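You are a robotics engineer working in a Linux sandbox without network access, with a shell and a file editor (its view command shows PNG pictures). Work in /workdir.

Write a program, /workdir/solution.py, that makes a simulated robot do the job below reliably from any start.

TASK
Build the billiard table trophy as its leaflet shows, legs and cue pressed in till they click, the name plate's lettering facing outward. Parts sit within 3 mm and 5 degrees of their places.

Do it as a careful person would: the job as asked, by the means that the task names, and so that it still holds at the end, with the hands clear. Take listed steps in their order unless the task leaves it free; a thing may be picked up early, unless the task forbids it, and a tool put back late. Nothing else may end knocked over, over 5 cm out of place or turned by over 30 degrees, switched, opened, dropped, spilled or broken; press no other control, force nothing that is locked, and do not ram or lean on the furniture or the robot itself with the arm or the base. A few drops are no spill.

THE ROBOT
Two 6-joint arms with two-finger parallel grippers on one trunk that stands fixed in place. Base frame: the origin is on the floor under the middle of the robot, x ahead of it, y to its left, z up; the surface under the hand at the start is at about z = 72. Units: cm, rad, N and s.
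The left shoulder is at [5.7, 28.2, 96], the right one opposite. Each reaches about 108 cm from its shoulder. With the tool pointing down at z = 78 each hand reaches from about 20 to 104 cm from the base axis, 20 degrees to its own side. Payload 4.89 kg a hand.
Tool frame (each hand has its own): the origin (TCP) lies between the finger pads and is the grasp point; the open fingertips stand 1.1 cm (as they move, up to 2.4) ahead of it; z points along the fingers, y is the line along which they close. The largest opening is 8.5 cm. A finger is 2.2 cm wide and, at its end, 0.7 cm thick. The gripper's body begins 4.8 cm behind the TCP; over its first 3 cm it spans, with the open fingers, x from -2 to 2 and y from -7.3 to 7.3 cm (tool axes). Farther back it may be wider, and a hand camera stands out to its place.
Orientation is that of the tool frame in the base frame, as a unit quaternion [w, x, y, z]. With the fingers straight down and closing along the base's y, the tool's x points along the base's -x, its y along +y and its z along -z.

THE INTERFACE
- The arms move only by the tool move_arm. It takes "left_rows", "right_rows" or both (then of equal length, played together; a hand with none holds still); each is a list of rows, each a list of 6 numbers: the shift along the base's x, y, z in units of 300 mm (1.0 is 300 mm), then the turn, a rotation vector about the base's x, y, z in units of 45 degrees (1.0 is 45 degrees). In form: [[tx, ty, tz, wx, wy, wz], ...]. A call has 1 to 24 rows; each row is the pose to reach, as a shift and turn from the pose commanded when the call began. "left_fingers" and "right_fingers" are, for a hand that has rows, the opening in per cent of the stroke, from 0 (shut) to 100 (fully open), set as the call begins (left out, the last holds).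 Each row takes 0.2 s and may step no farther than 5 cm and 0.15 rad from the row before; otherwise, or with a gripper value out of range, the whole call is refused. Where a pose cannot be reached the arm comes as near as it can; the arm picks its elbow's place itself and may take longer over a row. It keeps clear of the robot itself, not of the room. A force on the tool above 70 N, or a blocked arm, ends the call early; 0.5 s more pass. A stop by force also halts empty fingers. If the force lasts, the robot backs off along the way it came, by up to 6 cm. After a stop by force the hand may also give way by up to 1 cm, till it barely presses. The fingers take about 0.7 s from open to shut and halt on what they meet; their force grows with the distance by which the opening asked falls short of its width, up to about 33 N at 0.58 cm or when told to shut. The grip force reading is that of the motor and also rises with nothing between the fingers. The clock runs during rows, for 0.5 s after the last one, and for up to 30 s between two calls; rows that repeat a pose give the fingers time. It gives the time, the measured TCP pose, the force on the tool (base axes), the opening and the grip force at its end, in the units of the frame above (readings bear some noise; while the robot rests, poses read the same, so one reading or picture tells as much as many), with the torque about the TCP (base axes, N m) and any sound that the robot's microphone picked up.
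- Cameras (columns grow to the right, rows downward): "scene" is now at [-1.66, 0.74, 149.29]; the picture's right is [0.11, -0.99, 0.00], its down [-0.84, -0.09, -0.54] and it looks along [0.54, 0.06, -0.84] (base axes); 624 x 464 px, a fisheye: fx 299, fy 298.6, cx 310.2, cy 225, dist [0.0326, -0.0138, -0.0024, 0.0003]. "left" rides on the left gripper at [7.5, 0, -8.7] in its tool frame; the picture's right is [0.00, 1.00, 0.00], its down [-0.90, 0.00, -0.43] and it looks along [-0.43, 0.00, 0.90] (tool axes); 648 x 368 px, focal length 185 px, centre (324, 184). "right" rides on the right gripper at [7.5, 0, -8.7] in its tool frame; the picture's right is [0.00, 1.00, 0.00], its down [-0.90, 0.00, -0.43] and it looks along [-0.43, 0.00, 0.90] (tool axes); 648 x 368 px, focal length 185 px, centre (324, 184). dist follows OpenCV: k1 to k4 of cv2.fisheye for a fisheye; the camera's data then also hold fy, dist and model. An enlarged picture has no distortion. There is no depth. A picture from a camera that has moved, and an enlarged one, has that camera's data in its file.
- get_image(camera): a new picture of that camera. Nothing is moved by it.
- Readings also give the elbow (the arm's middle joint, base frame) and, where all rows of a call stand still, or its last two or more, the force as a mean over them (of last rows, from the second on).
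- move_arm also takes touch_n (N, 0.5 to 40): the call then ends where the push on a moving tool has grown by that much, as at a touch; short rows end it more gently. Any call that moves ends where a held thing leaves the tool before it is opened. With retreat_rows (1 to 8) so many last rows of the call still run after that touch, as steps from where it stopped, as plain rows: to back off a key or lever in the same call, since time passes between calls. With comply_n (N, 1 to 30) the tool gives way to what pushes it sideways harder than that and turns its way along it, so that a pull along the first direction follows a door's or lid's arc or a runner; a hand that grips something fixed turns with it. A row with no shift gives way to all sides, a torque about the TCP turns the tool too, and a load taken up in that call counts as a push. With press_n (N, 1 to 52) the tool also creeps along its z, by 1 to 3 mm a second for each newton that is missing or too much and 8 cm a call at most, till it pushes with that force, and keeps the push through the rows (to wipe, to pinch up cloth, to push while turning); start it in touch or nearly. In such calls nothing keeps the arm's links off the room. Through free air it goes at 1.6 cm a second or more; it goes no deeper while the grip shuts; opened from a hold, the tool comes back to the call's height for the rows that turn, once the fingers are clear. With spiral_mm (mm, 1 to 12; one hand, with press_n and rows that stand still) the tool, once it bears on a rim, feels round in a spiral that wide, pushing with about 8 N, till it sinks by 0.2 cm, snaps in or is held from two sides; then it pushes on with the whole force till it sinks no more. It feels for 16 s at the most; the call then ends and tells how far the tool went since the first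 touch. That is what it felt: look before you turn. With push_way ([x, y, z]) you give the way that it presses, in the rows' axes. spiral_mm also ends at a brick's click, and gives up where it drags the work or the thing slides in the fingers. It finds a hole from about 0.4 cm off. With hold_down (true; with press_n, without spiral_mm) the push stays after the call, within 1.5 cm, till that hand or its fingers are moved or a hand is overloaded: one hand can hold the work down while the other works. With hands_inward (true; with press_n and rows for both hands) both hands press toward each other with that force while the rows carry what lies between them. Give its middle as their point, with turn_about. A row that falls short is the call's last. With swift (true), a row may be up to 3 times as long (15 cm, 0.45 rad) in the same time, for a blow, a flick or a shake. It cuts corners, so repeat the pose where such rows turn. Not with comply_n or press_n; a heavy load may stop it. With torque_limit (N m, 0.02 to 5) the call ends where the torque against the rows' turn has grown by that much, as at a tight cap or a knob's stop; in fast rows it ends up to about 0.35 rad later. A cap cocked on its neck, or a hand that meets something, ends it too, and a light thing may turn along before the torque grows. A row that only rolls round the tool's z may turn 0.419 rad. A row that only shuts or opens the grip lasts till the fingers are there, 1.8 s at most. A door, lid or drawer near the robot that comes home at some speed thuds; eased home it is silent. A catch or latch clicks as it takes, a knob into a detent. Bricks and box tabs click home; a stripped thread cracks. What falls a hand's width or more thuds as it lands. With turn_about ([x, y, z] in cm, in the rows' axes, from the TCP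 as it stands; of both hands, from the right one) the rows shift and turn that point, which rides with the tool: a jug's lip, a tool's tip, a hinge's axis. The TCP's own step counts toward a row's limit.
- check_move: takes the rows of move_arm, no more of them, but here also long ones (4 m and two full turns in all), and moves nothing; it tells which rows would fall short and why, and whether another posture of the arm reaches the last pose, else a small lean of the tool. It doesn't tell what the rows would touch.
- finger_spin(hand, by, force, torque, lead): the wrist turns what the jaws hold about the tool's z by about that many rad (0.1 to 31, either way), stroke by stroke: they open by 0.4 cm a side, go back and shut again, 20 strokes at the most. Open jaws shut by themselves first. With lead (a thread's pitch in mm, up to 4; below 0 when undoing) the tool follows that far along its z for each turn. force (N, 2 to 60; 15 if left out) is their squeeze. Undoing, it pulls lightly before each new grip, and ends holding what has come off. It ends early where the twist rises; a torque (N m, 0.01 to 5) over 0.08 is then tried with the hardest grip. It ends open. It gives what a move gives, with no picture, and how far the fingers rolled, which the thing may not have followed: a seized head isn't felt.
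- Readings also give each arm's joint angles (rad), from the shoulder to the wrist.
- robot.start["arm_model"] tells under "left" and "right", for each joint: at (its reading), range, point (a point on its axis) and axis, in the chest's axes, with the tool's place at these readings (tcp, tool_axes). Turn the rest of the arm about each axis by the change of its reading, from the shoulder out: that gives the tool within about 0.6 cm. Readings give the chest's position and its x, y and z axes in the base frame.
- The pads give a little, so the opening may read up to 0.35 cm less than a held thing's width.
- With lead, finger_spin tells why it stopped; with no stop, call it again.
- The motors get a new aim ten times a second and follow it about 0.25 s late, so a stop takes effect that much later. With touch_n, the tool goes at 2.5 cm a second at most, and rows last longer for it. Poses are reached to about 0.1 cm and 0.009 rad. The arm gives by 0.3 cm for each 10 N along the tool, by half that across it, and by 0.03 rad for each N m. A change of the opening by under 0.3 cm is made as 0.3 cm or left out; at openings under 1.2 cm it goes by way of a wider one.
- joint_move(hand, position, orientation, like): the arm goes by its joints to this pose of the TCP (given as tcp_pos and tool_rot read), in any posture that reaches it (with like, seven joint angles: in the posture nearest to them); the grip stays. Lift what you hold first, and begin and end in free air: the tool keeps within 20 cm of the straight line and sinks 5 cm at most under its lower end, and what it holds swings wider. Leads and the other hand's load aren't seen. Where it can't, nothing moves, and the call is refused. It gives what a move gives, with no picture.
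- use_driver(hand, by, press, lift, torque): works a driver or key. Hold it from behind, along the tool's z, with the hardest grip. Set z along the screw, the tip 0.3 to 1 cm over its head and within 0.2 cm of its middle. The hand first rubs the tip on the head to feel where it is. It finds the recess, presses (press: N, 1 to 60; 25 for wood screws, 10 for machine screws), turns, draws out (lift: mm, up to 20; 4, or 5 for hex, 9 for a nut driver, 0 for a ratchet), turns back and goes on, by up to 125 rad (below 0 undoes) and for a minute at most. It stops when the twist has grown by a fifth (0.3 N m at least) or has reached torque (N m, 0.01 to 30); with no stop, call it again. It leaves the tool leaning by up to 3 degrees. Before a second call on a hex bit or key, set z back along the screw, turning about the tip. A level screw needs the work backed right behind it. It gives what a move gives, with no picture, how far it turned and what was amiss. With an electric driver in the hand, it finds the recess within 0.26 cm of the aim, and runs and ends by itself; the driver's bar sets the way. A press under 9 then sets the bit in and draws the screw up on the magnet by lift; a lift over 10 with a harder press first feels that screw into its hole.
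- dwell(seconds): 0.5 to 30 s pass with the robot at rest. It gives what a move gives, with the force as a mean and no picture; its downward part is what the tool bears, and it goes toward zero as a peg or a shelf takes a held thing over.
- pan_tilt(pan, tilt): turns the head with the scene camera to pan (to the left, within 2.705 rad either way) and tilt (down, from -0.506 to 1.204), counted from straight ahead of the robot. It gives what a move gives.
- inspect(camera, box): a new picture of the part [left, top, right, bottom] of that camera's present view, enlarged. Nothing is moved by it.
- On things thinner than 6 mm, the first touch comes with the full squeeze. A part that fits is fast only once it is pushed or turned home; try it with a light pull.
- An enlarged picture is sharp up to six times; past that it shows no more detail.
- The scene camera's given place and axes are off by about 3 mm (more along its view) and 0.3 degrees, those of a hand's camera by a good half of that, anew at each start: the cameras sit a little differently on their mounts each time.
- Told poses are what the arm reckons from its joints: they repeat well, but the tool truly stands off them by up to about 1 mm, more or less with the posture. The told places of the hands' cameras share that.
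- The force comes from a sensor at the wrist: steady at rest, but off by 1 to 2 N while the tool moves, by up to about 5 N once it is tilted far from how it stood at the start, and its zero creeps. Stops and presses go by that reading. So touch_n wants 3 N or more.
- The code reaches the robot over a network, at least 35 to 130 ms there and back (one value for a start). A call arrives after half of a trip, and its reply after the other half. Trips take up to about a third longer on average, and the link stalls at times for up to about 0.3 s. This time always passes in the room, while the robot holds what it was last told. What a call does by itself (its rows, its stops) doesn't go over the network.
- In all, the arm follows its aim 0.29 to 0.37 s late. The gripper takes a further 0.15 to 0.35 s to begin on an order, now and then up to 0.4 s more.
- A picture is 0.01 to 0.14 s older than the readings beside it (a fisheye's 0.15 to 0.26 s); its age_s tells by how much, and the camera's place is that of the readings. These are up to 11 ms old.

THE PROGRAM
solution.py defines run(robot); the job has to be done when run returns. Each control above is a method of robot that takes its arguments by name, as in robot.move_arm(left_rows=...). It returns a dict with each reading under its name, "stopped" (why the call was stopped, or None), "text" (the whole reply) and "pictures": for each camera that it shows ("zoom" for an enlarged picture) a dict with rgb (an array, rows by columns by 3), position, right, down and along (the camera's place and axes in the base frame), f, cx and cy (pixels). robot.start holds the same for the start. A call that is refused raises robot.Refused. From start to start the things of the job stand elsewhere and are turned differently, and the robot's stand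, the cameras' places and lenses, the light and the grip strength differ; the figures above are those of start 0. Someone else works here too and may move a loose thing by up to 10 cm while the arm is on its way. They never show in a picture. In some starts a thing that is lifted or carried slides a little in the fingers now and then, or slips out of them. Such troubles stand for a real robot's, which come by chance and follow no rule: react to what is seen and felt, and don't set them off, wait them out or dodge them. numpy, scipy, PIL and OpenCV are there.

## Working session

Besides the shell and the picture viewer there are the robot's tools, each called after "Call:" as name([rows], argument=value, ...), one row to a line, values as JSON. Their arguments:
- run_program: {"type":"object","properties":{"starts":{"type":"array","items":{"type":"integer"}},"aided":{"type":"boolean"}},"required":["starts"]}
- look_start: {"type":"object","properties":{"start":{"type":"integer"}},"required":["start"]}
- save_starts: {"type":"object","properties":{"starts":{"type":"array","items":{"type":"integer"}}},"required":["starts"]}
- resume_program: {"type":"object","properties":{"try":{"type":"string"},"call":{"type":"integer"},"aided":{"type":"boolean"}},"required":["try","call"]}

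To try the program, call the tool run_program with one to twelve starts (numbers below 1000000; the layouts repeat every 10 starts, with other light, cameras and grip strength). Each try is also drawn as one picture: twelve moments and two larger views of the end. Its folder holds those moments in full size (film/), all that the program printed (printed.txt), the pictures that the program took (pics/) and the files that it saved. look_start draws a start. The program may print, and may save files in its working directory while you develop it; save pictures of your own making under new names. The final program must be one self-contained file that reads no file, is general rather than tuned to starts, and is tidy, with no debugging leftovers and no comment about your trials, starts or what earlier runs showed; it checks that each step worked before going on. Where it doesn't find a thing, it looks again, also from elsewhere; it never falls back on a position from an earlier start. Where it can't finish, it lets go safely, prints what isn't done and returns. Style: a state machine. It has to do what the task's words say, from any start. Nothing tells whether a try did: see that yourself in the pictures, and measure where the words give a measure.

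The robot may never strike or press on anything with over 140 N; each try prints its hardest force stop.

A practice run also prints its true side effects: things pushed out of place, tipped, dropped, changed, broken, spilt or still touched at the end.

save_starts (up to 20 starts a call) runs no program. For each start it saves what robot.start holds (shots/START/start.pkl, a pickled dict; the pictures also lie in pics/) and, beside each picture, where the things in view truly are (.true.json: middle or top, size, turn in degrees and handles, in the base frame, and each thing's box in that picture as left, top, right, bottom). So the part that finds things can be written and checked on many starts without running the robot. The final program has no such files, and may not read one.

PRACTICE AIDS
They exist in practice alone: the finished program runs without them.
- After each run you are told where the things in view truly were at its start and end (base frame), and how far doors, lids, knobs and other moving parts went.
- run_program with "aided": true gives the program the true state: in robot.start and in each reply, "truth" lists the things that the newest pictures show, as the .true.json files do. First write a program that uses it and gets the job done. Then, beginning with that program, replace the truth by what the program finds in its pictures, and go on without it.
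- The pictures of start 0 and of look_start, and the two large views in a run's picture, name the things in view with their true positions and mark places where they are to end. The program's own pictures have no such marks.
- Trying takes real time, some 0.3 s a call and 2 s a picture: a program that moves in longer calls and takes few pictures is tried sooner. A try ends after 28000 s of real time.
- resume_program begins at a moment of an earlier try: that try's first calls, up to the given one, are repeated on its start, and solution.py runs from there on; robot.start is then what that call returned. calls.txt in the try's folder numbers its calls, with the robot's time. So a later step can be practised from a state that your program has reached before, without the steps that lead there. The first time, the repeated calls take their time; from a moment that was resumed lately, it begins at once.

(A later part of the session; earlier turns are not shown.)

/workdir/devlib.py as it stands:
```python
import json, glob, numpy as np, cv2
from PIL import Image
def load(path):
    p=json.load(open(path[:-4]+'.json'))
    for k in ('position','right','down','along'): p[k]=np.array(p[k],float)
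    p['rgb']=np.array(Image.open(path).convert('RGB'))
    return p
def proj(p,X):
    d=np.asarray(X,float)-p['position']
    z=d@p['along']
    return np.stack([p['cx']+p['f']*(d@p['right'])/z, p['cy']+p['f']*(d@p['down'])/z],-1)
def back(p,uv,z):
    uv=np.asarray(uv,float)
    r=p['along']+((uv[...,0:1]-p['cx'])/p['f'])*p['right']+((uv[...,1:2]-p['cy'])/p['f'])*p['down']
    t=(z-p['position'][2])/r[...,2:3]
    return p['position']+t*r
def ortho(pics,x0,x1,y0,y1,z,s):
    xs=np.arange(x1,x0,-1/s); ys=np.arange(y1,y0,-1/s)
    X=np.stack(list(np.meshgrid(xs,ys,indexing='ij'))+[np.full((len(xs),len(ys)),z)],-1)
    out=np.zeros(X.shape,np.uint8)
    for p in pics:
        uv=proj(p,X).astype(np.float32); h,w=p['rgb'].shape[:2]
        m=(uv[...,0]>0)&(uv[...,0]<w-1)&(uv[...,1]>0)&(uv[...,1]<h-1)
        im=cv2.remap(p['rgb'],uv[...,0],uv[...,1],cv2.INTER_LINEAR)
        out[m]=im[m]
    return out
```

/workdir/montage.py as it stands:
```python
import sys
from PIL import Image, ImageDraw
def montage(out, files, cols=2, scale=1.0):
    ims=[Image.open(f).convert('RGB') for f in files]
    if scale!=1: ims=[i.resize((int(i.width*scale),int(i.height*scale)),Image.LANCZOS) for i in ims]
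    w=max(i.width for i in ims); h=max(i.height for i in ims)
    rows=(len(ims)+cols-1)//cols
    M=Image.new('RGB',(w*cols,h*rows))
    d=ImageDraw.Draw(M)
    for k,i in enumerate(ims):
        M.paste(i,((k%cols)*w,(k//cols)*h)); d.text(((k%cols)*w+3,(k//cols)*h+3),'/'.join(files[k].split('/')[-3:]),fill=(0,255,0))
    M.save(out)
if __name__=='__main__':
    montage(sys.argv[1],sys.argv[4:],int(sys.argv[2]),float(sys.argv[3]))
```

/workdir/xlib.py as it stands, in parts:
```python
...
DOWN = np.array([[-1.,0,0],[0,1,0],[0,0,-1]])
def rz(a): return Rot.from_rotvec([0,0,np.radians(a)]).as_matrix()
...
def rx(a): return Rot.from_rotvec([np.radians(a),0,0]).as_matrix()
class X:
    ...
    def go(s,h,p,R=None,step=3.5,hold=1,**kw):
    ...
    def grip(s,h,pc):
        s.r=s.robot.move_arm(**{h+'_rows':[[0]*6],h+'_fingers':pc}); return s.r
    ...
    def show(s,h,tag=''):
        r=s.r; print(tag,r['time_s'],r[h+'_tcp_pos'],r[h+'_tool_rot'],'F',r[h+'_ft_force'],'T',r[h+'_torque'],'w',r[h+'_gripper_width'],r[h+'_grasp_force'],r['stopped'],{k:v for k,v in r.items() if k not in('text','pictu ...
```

Call:
run_program(starts=[9])

```text
start 9: the program ran to its end; ended at 100 s after 59 calls; force stops 0; side effects: none; picture: runs/006_start9/film.png
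truly, at the start (base frame, cm): marble trophy plinth middle [78.7, 5.4, 73.3], turned -92.0 degrees; pinned trophy beam middle [63.0, -17.0, 73.9], turned -148.0 degrees; end slate middle [95.0, 13.9, 72.4], turned -90.0 degrees; short cushion rail middle [94.9, -7.7, 72.7], turned 165.0 degrees; long cushion rail middle [78.5, -21.4, 72.7], turned -92.0 degrees; pinned trophy beam middle [74.3, -20.0, 73.9], turned -90.0 degrees; end slate middle [58.4, 3.1, 72.4], turned -134.0 degrees; short cushion rail middle [97.6, -22.1, 72.7], turned -158.0 degrees; long cushion rail middle [86.4, -21.1, 72.7], turned -95.0 degrees; middle slate middle [94.8, 2.8, 72.4], turned -87.0 degrees; white trophy ball middle [62.3, 29.3, 73.1], turned 155.0 degrees; red trophy ball middle [98.3, 22.5, 73.1], turned 7.0 degrees; yellow trophy ball middle [61.9, 19.4, 73.1], turned 58.0 degrees; brass name plate middle [89.3, 27.0, 74.3], turned -90.0 degrees; turned trophy leg middle [71.6, 31.4, 75.7], turned -90.0 degrees; turned trophy leg middle [63.4, -2.5, 73.1], turned -48.0 degrees
truly, at the end (base frame, cm): marble trophy plinth middle [78.7, 5.4, 73.3], turned -92.0 degrees; pinned trophy beam middle [63.0, -17.0, 73.9], turned -148.0 degrees; end slate middle [95.0, 13.9, 72.4], turned -90.0 degrees; short cushion rail middle [94.9, -7.7, 72.7], turned 165.0 degrees; long cushion rail middle [78.5, -21.4, 72.7], turned -92.0 degrees; pinned trophy beam middle [74.3, -20.0, 73.9], turned -90.0 degrees; end slate middle [58.4, 3.1, 72.4], turned -134.0 degrees; short cushion rail middle [97.6, -22.1, 72.7], turned -158.0 degrees; long cushion rail middle [86.4, -21.1, 72.7], turned -95.0 degrees; middle slate middle [94.8, 2.8, 72.4], turned -87.0 degrees; white trophy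 ball middle [62.3, 29.3, 73.1], turned 155.0 degrees; red trophy ball middle [98.3, 22.5, 73.1], turned 7.0 degrees; yellow trophy ball middle [61.9, 19.4, 73.1], turned 58.0 degrees; brass name plate middle [89.3, 27.0, 74.3], turned -90.0 degrees; turned trophy leg middle [71.6, 31.4, 75.7], turned -90.0 degrees; turned trophy leg middle [63.4, -2.5, 73.1], turned -48.0 degrees
, 0.94, -0.002] F [3.5, 1.0, -0.3] T [-0.05, 0.32, -0.04] w 8.53 0.1 None {}
[63.81 31.4  80.5 ] 21.2 [63.85, 31.32, 80.52] [0.499, 0.0, 0.866, 0.003] F [5.0, 2.7, -1.9] T [-0.09, 0.09, -0.3] w 8.53 0.1 None {}
[78.7  5.4 87.6] 25.8 [78.72, 5.46, 87.56] [0.001, -0.001, 1.0, -0.001] F [-0.8, 0.1, 0.3] T [-0.01, -0.11, 0.0] w 8.53 0.2 None {}
[78.7  5.4 87.6] 29.4 [78.65, 5.36, 87.61] [0.0, 0.708, 0.706, -0.001] F [0.1, -0.3, 0.2] T [0.04, 0.01, 0.01] w 8.53 0.1 None {}
[78.7  5.4 87.6] 32.7 [78.73, 5.4, 87.59] [0.0, 0.996, 0.088, 0.002] F [0.2, 0.1, 0.6] T [0.0, 0.02, 0.02] w 8.53 0.1 None {}
[58.4  3.1 80.9] 41.5 [58.39, 3.15, 80.9] [0.001, -0.003, 1.0, 0.0] F [0.0, 0.1, -0.2] T [0.01, 0.02, 0.01] w 8.53 0.1 None {}
[58.4  3.1 80.9] 45.2 [58.4, 3.03, 80.93] [-0.003, 0.707, 0.707, 0.001] F [0.2, -0.1, 0.8] T [0.02, 0.03, 0.01] w 8.53 0.1 None {}
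[84.   29.   89.12] 51.1 [84.03, 29.01, 89.12] [0.255, 0.0, 0.967, 0.0] F [2.0, 0.3, -0.5] T [0.0, 0.2, 0.02] w 8.53 0.1 None {}
[82.28 33.   89.  ] 52.6 [82.34, 32.96, 89.0] [0.426, 0.0, 0.905, 0.001] F [4.8, 1.3, -1.1] T [-0.05, 0.3, -0.11] w 8.53 0.0 None {}
[ 63.  -17.   82.5] 62.8 [63.03, -16.99, 82.48] [0.001, -0.26, 0.966, 0.001] F [0.3, -0.1, 0.2] T [0.01, 0.03, -0.01] w 8.53 0.1 None {}
[ 63.  -17.   82.5] 66.5 [62.97, -17.03, 82.51] [-0.001, 0.865, -0.502, 0.0] F [-0.2, 0.5, -0.4] T [-0.07, -0.05, 0.02] w 8.53 0.0 None {}
[ 63.  -17.   82.5] 73.6 [63.0, -17.01, 82.51] [-0.001, 0.5, 0.866, 0.0] F [-0.6, 0.2, -0.2] T [-0.01, -0.12, -0.01] w 8.53 0.1 None {}
[ 60.42 -12.53  80.87] 75.7 [60.44, -12.5, 80.89] [0.263, 0.478, 0.825, -0.148] F [2.4, -0.7, -0.6] T [0.04, 0.2, -0.16] w 8.53 0.1 None {}
[ 82.5 -21.   82.4] 81.1 [82.56, -20.98, 82.4] [0.0, -0.003, 1.0, -0.003] F [-0.4, -0.1, 0.4] T [-0.01, -0.06, 0.01] w 8.53 0.2 None {}
[ 82.5 -21.   82.4] 84.8 [82.51, -20.98, 82.41] [0.001, 0.708, -0.707, -0.001] F [-0.3, 0.7, -0.2] T [-0.1, -0.04, -0.02] w 8.53 0.1 None {}
[ 76.19 -21.    82.41] 88.5 [76.16, -21.11, 82.44] [0.301, -0.001, 0.954, 0.005] F [2.1, 1.3, 0.3] T [-0.2, 0.25, -0.11] w 8.53 0.1 None {}
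[ 97.6 -22.1  81.4] 90.9 [96.62, -22.03, 81.37] [0.015, -0.165, 0.986, -0.004] F [-0.1, 0.1, 0.3] T [-0.01, -0.03, -0.01] w 8.53 0.1 None {}
[ 97.6 -22.1  81.4] 92.4 [96.64, -22.09, 81.37] [0.015, -0.339, 0.941, -0.004] F [0.0, 0.4, -0.3] T [-0.06, 0.0, -0.04] w 8.53 0.1 None {}
[94.8  2.8 83. ] 97.0 [89.26, -5.61, 89.12] [0.001, -0.002, 1.0, 0.002] F [0.2, 0.3, 0.0] T [-0.06, 0.01, -0.01] w 8.53 0.1 None {}
```

```bash
cd /workdir; R=runs/006_start9; tail -3 $R/printed.txt; ls $R/pics/*.png | xargs -n1 basename | tr '\n' ' '; F=($R/pics/*zoom.png); cat ${F[0]%.png}.json; python3 -c "
from PIL import Image; print(Image.open('${F[0]}').size)"; python3 montage.py v/a.png 3 1 ${F[@]:0:6}; python3 montage.py v/b.png 3 1 ${F[@]:6:6};  python3 montage.py v/c.png 3 1 ${F[@]:12:9}
```

```text
[ 97.6 -22.1  81.4] 90.9 [96.62, -22.03, 81.37] [0.015, -0.165, 0.986, -0.004] F [-0.1, 0.1, 0.3] T [-0.01, -0.03, -0.01] w 8.53 0.1 None {}
[ 97.6 -22.1  81.4] 92.4 [96.64, -22.09, 81.37] [0.015, -0.339, 0.941, -0.004] F [0.0, 0.4, -0.3] T [-0.06, 0.0, -0.04] w 8.53 0.1 None {}
[94.8  2.8 83. ] 97.0 [89.26, -5.61, 89.12] [0.001, -0.002, 1.0, 0.002] F [0.2, 0.3, 0.0] T [-0.06, 0.01, -0.01] w 8.53 0.1 None {}
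000_left.png 000_right.png 000_scene.png 005_zoom.png 007_zoom.png 010_zoom.png 011_left.png 014_zoom.png 017_zoom.png 020_zoom.png 023_zoom.png 025_zoom.png 030_zoom.png 033_zoom.png 037_zoom.png 039_zoom.png 046_zoom.png 048_zoom.png 052_zoom.png 054_zoom.png 058_zoom.png 061_zoom.png 063_zoom.png 066_zoom.png 068_zoom.png 072_zoom.png {"position": [48.95, 32.0, 88.67], "right": [-0.0001, 1.0, 0.0003], "down": [0.9024, -0.0001, 0.4309], "along": [0.4309, 0.0003, -0.9024], "f": 630.9, "cx": 327.4, "cy": 184.0, "age_s": 0.037}(648, 368)
```

View /workdir/v/a.png

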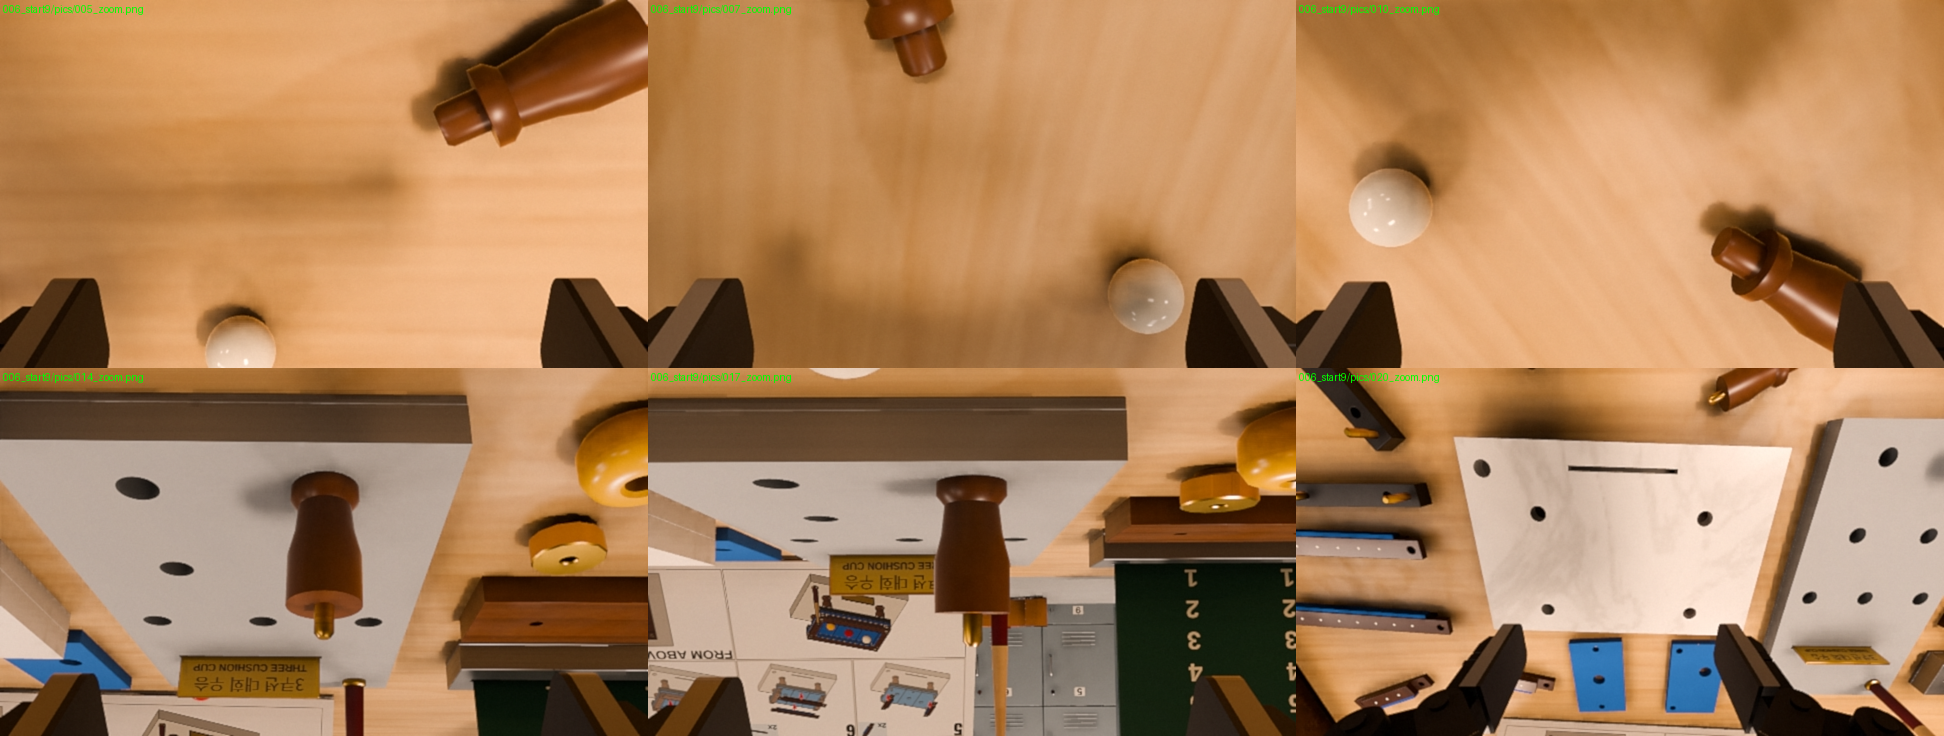

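View /workdir/v/b.png

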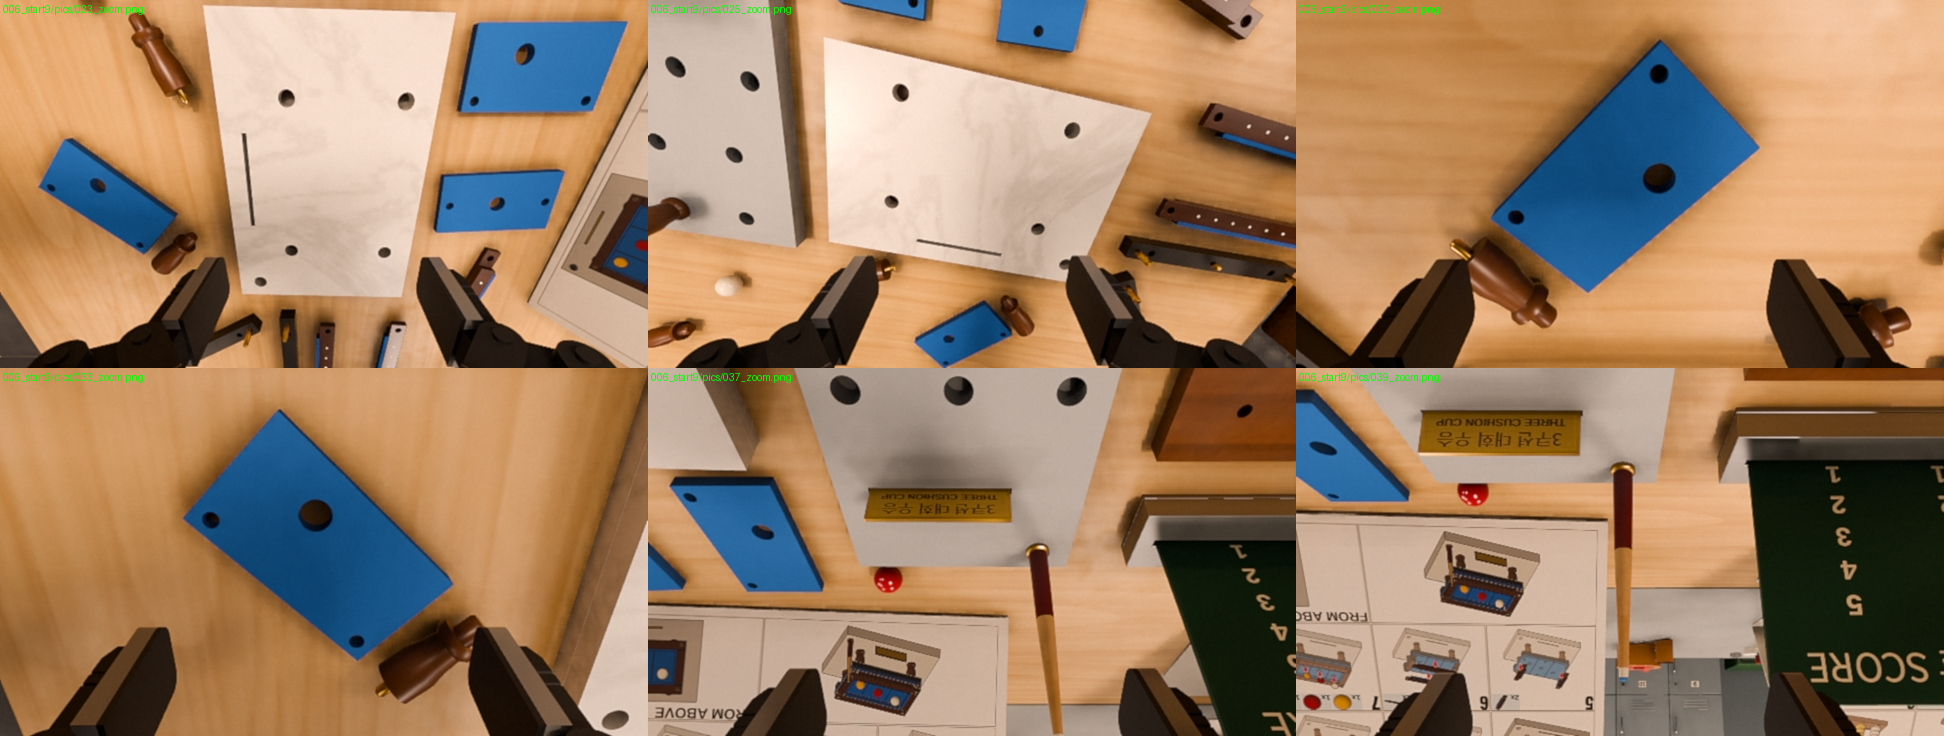

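View /workdir/v/c.png

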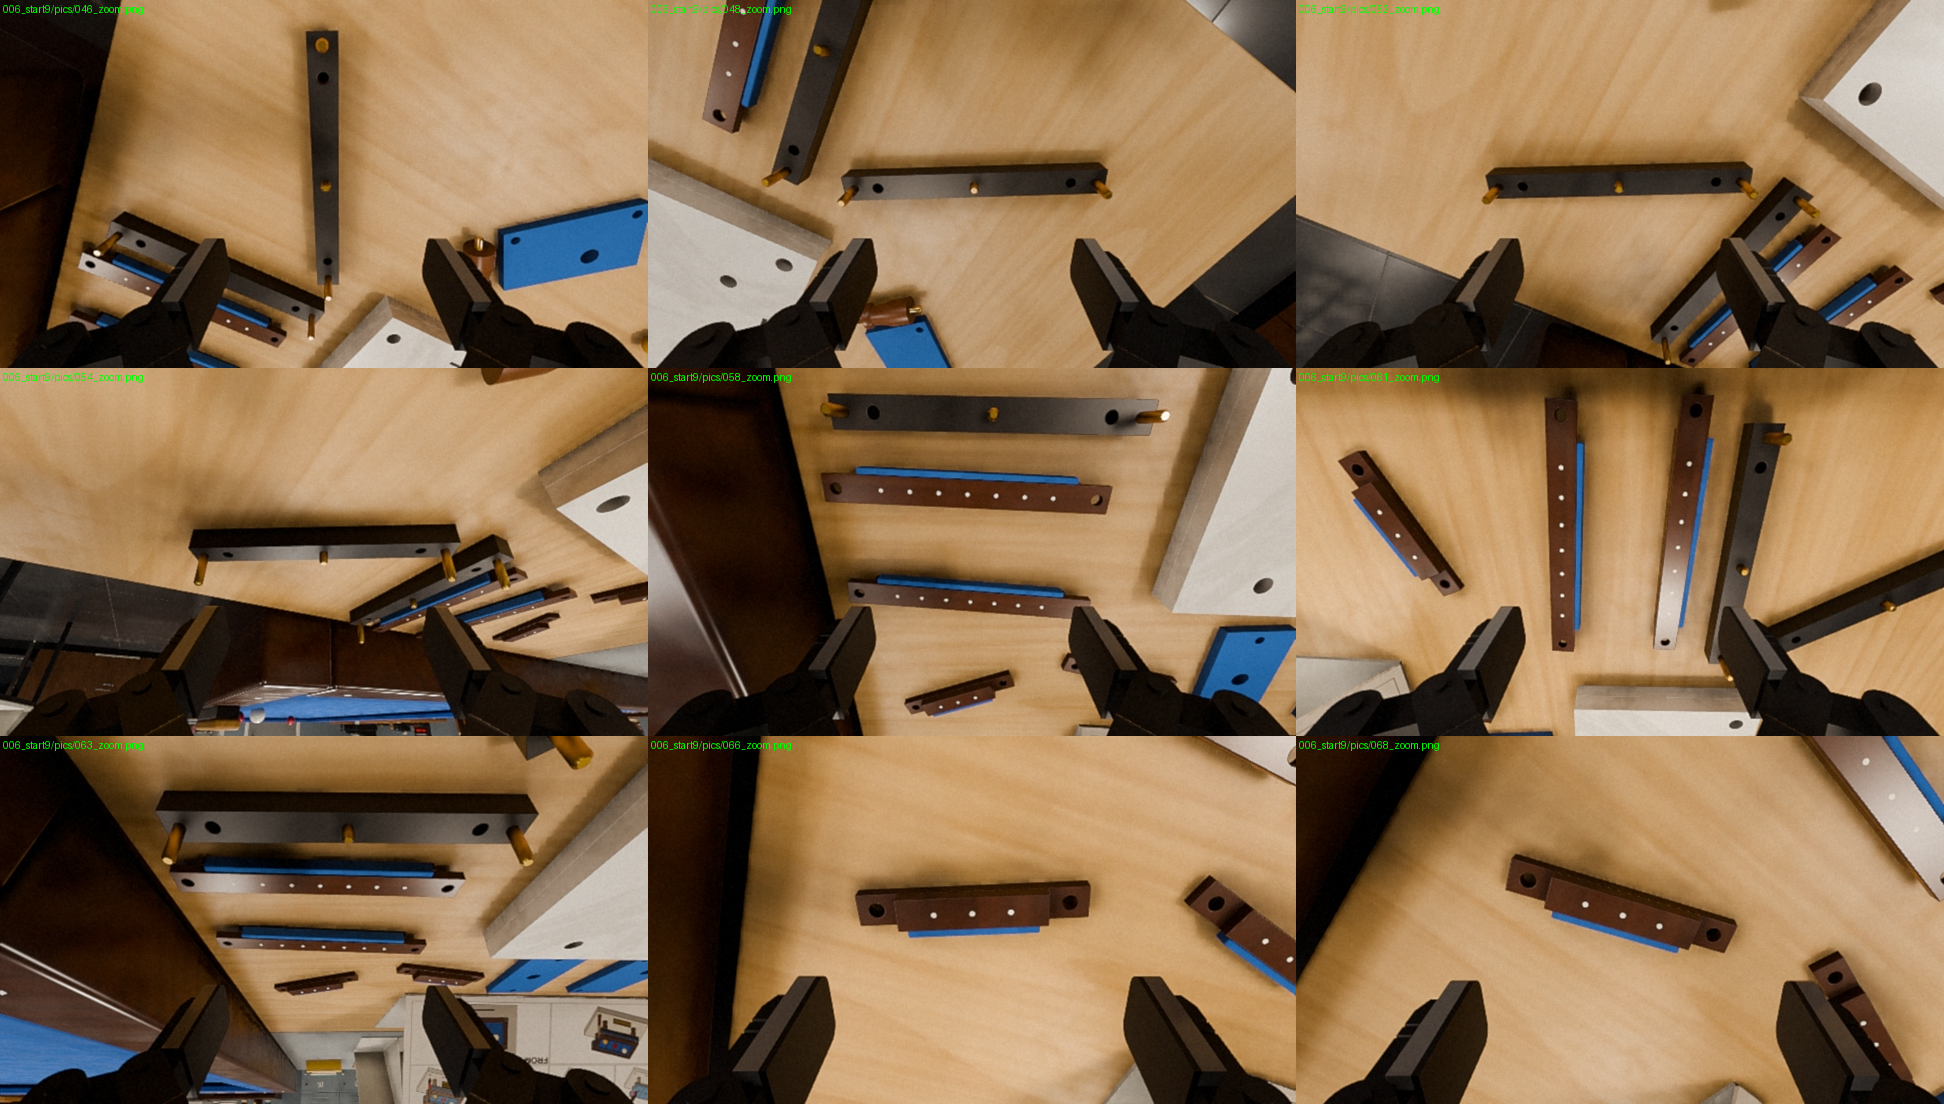

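```bash
cd /workdir; cat >> devlib.py <<'EOF'
def plane(p,o,u,v,ur,vr,s,grid=1):
    """picture of the plane o+a*u+b*v, a in ur (to the right), b in vr (up), with tick marks"""
    a=np.arange(ur[0],ur[1],1/s); b=np.arange(vr[1],vr[0],-1/s)
    X=np.array(o,float)+a[None,:,None]*np.array(u,float)+b[:,None,None]*np.array(v,float)
    uv=proj(p,X).astype(np.float32)
    im=cv2.remap(p['rgb'],uv[...,0],uv[...,1],cv2.INTER_CUBIC)
    im=(255*(im/255.)**0.7).astype(np.uint8)
    ov=im.copy()
    for k in np.arange(np.ceil(ur[0]),ur[1],grid):
        c=int(round((k-ur[0])*s)); ov[:,min(c,ov.shape[1]-1)]=(0,255,0); cv2.putText(im,'%g'%k,(c+2,10),0,0.35,(0,0,255),1)
    for k in np.arange(np.ceil(vr[0]),vr[1],grid):
        r=int(round((vr[1]-k)*s)); ov[min(r,ov.shape[0]-1),:]=(0,255,0); cv2.putText(im,'%g'%k,(0,r-2),0,0.35,(0,0,255),1)
    return cv2.addWeighted(im,0.7,ov,0.3,0)
def uvec(a): return np.array([np.cos(np.radians(a)),np.sin(np.radians(a)),0])
def stack(rows,path):
    rows=[np.hstack([np.pad(i,((0,max(j.shape[0] for j in r)-i.shape[0]),(0,4),(0,0))) for i in r]) for r in rows]
    w=max(r.shape[1] for r in rows)
    Image.fromarray(np.vstack([np.pad(r,((0,4),(0,w-r.shape[1]),(0,0))) for r in rows])).save(path)
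EOF
python3 - <<'EOF'
from devlib import *
L=lambda n: load(f'runs/006_start9/pics/{n:03d}_zoom.png')
Z=[0,0,1]
rows=[[plane(L(52),[63,-17,73.4],uvec(-148),uvec(-58),(-10,10),(-2.5,2.5),45), plane(L(54),[63,-17,72],uvec(-148),Z,(-10,10),(-0.5,4.5),45)],
[plane(L(58),[78.5,-21.4,73.4],uvec(-92),uvec(-2),(-10,10),(-2.5,2.5),45), plane(L(63),[77.7,-21.4,72],uvec(-92),Z,(-10,10),(-1.5,3.5),45)],
[plane(L(66),[97.6,-22.1,73.4],uvec(-68),uvec(22),(-6,6),(-2,2),70), plane(L(66),[97.6,-22.1,72.7],uvec(-68),uvec(22),(-6,6),(-2,2),70)],
[plane(L(30),[58.4,3.1,72.9],uvec(-134),uvec(-44),(-4,4),(-6,6),45),plane(L(23),[94.8,2.8,72.9],uvec(-87),uvec(3),(-4,4),(-6,6),45), plane(L(20),[78.7,5.4,74.6],uvec(-92),uvec(-2),(-13,13),(-9,9),30),plane(L(17),[71.6,31.4,72.6],uvec(-90),Z,(-1.7,1.7),(-0,6.7),80,0.5)]]
stack(rows,'v/a.png')
EOF
```

```text
(no output)
```

View /workdir/v/a.png

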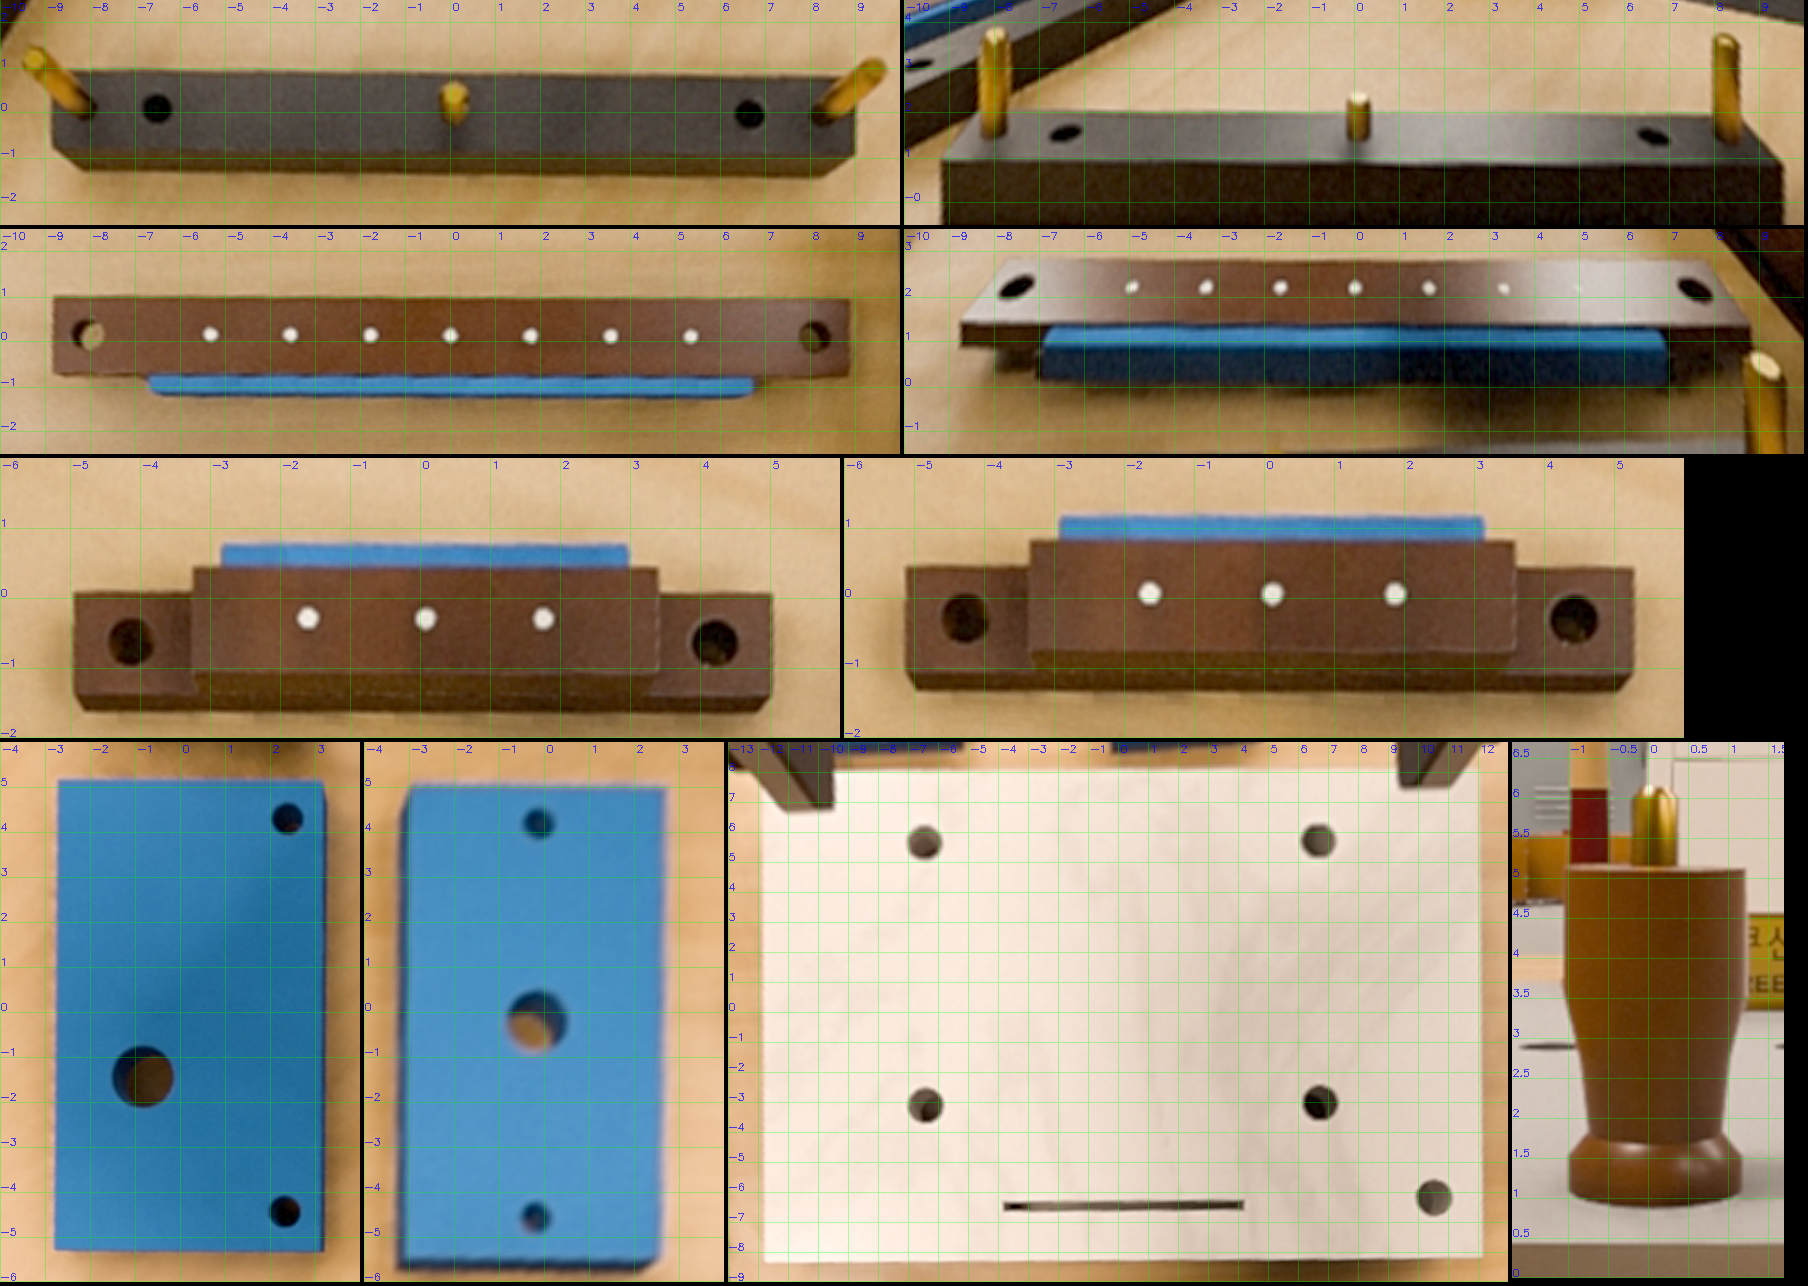

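```bash
cd /workdir
cat > exp.py <<'EOF'
def run(robot):
    x=X(robot)
    x.go('left',[55,25,100],DOWN)
    x.go('right',[52,-15,92],DOWN)
    # left camera looks level toward -y
    Rl=rx(-64.5)@rz(-90)@DOWN
    Rl=rx(-(90-25.5))@rz(-90)@DOWN
    x.go('left',[52,25,100],rz(-90)@DOWN)
    x.go('left',[52,14,101],Rl); x.show('left')
    for yaw in (0,90):
        x.go('right',[52,-15,92],rz(yaw)@DOWN); x.show('right')
        for pc in ((100,0) if yaw==0 else (100,70,30,0)):
            x.grip('right',pc); x.show('right',pc)
            robot.inspect(camera='left',box=[324-150,184-85-10,324+150,184+85-10])
            if pc in (0,): robot.get_image(camera='left'); robot.get_image(camera='right')
    x.go('left',[52,35,100],DOWN)
    x.go('right',[48,-15,80],DOWN)
    print('small moves')
    for d in ([0.02,0,0],[0.02,0,0],[0.05,0,0],[0,0.05,0],[0,-0.05,0],[0,0,0.1],[0,0,0],[0,0,0],[1,0,0],[-1,0,0]):
        x.r=robot.move_arm(right_rows=[[v/30 for v in d]+[0,0,0]]); x.show('right',d)
    x.r=robot.move_arm(right_rows=[[0,0,0,0,0,0.3/45]]); x.show('right','yaw.3')
    x.r=robot.dwell(seconds=1); x.show('right','dwell')
    for pc in (0,25,70,100):
        x.grip('right',pc)
        x.go('right',[48,-15,75.5],DOWN)
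        x.r=robot.move_arm(right_rows=[[0,0,-0.15*(i+1)/30,0,0,0] for i in range(22)],touch_n=4); x.show('right','touch %d'%pc); 
        x.r=robot.move_arm(right_rows=[[0]*6]*2); x.show('right','still')
        x.r=robot.move_arm(right_rows=[[0,0,-0.1/30,0,0,0]]*3); x.show('right','deeper')
        x.r=robot.move_arm(right_rows=[[0,0,2/30,0,0,0]]*2); x.show('right','up')
    print(x.r['text'])
    print(robot.check_move(right_rows=[[2,0,0,0,0,0]])['text'])
EOF
cat xlib.py exp.py > solution.py
```

```text
(no output)
```

Call:
run_program(starts=[9])

```text
start 9: the program ran to its end; ended at 77 s after 61 calls; force stops 0; side effects: none; picture: runs/007_start9/film.png
truly, at the start (base frame, cm): marble trophy plinth middle [78.7, 5.4, 73.3], turned -92.0 degrees; pinned trophy beam middle [63.0, -17.0, 73.9], turned -148.0 degrees; end slate middle [95.0, 13.9, 72.4], turned -90.0 degrees; short cushion rail middle [94.9, -7.7, 72.7], turned 165.0 degrees; long cushion rail middle [78.5, -21.4, 72.7], turned -92.0 degrees; pinned trophy beam middle [74.3, -20.0, 73.9], turned -90.0 degrees; end slate middle [58.4, 3.1, 72.4], turned -134.0 degrees; short cushion rail middle [97.6, -22.1, 72.7], turned -158.0 degrees; long cushion rail middle [86.4, -21.1, 72.7], turned -95.0 degrees; middle slate middle [94.8, 2.8, 72.4], turned -87.0 degrees; white trophy ball middle [62.3, 29.3, 73.1], turned 155.0 degrees; red trophy ball middle [98.3, 22.5, 73.1], turned 7.0 degrees; yellow trophy ball middle [61.9, 19.4, 73.1], turned 58.0 degrees; brass name plate middle [89.3, 27.0, 74.3], turned -90.0 degrees; turned trophy leg middle [71.6, 31.4, 75.7], turned -90.0 degrees; turned trophy leg middle [63.4, -2.5, 73.1], turned -48.0 degrees
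truly, at the end (base frame, cm): marble trophy plinth middle [78.7, 5.4, 73.3], turned -92.0 degrees; pinned trophy beam middle [63.0, -17.0, 73.9], turned -148.0 degrees; end slate middle [95.0, 13.9, 72.4], turned -90.0 degrees; short cushion rail middle [94.9, -7.7, 72.7], turned 165.0 degrees; long cushion rail middle [78.5, -21.4, 72.7], turned -92.0 degrees; pinned trophy beam middle [74.3, -20.0, 73.9], turned -90.0 degrees; end slate middle [58.4, 3.1, 72.4], turned -134.0 degrees; short cushion rail middle [97.6, -22.1, 72.7], turned -158.0 degrees; long cushion rail middle [86.4, -21.1, 72.7], turned -95.0 degrees; middle slate middle [94.8, 2.8, 72.4], turned -87.0 degrees; yellow trophy ball middle [61.9, 19.4, 73.1], turned 58.0 degrees; brass name plate middle [89.3, 27.0, 74.3], turned -90.0 degrees; turned trophy leg middle [71.6, 31.4, 75.7], turned -90.0 degrees; turned trophy leg middle [63.4, -2.5, 73.1], turned -48.0 degrees; turned trophy leg middle [66.7, 14.5, 73.1], turned -164.0 degrees; turned trophy leg middle [56.3, 32.7, 73.1], turned -90.0 degrees
.4, 0.3] T [-0.05, -0.09, 0.03] w 6.0 0.1 stopped in row 13 (right hand): the force on the tool changed by as much as was asked; the commanded pose now lies on the row's line, as far along as the tool got {'stopped in row 13 (right hand)': "the force on the tool changed by as much as was asked; the commanded pose now lies on the row's line, as far along as the tool got"}
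still 64.6 [48.02, -14.99, 73.88] [0.002, -0.003, 1.0, 0.0] F [-0.6, 0.4, 0.4] T [-0.06, -0.08, 0.02] w 6.0 0.2 None {}
deeper 65.9 [48.02, -14.99, 73.88] [0.002, -0.003, 1.0, 0.0] F [-1.4, 0.1, 2.8] T [-0.05, -0.09, 0.04] w 6.0 0.1 None {}
up 66.9 [48.01, -15.0, 75.79] [0.002, -0.003, 1.0, 0.0] F [-0.3, 0.2, -0.1] T [-0.02, -0.06, -0.03] w 6.0 0.0 None {}
touch 100 73.4 [48.01, -14.99, 73.09] [0.002, 0.002, 1.0, 0.0] F [-0.2, 0.0, 0.8] T [0.02, -0.03, 0.02] w 8.53 0.3 stopped in row 18 (right hand): the force on the tool changed by as much as was asked; the commanded pose now lies on the row's line, as far along as the tool got {'stopped in row 18 (right hand)': "the force on the tool changed by as much as was asked; the commanded pose now lies on the row's line, as far along as the tool got"}
still 74.4 [48.0, -14.99, 73.09] [0.002, 0.002, 1.0, 0.0] F [-0.4, 0.0, 0.6] T [0.01, -0.04, 0.02] w 8.53 0.1 None {}
deeper 75.7 [48.01, -14.98, 73.09] [0.002, 0.002, 1.0, 0.0] F [-0.9, 0.0, 3.3] T [-0.01, -0.03, 0.02] w 8.53 0.3 None {}
up 76.7 [48.01, -14.98, 74.98] [0.002, 0.002, 1.0, 0.0] F [0.0, 0.4, 0.0] T [-0.07, -0.01, -0.03] w 8.48 0.0 None {}
time_s: 76.7
left_tcp_pos: [51.99, 35.01, 99.98]
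left_tool_rot: [0.0, 0.0, 1.0, 0.001]
left_ft_force: [0.3, 0.1, 0.1]
left_torque: [-0.02, 0.06, 0.01]
left_gripper_width: 8.53
left_grasp_force: 0.1
left_joint angles: [-0.14, -0.047, 0.0, 1.99, 1.944, 1.573, -0.14]
left_elbow: [4.12, 41.0, 138.49]
right_tcp_pos: [48.01, -14.98, 74.98]
right_tool_rot: [0.002, 0.002, 1.0, 0.0]
right_ft_force: [0.0, 0.4, 0.0]
right_torque: [-0.07, -0.01, -0.03]
right_gripper_width: 8.48
right_grasp_force: 0.0
right_joint angles: [0.3, 0.478, 0.0, 2.173, 2.656, 1.573, 0.305]
right_elbow: [24.5, -35.5, 133.69]
right joints allow a turn about the tool's z of: [2.618, -3.316]
chest position: [0.03, 0.01, 96.01]
chest axes: [[1.0, 0.0, -0.0001], [0.0, 1.0, 0.0], [0.0001, 0.0, 1.0]]
head pan, tilt: [0.466, 0.782]
right hand would fall short: row 1 (row 1: joint 3 at its end (1 is at the shoulder); short by 13.3 cm and 0.0 rad; no clear posture reaches the last pose from here)
```

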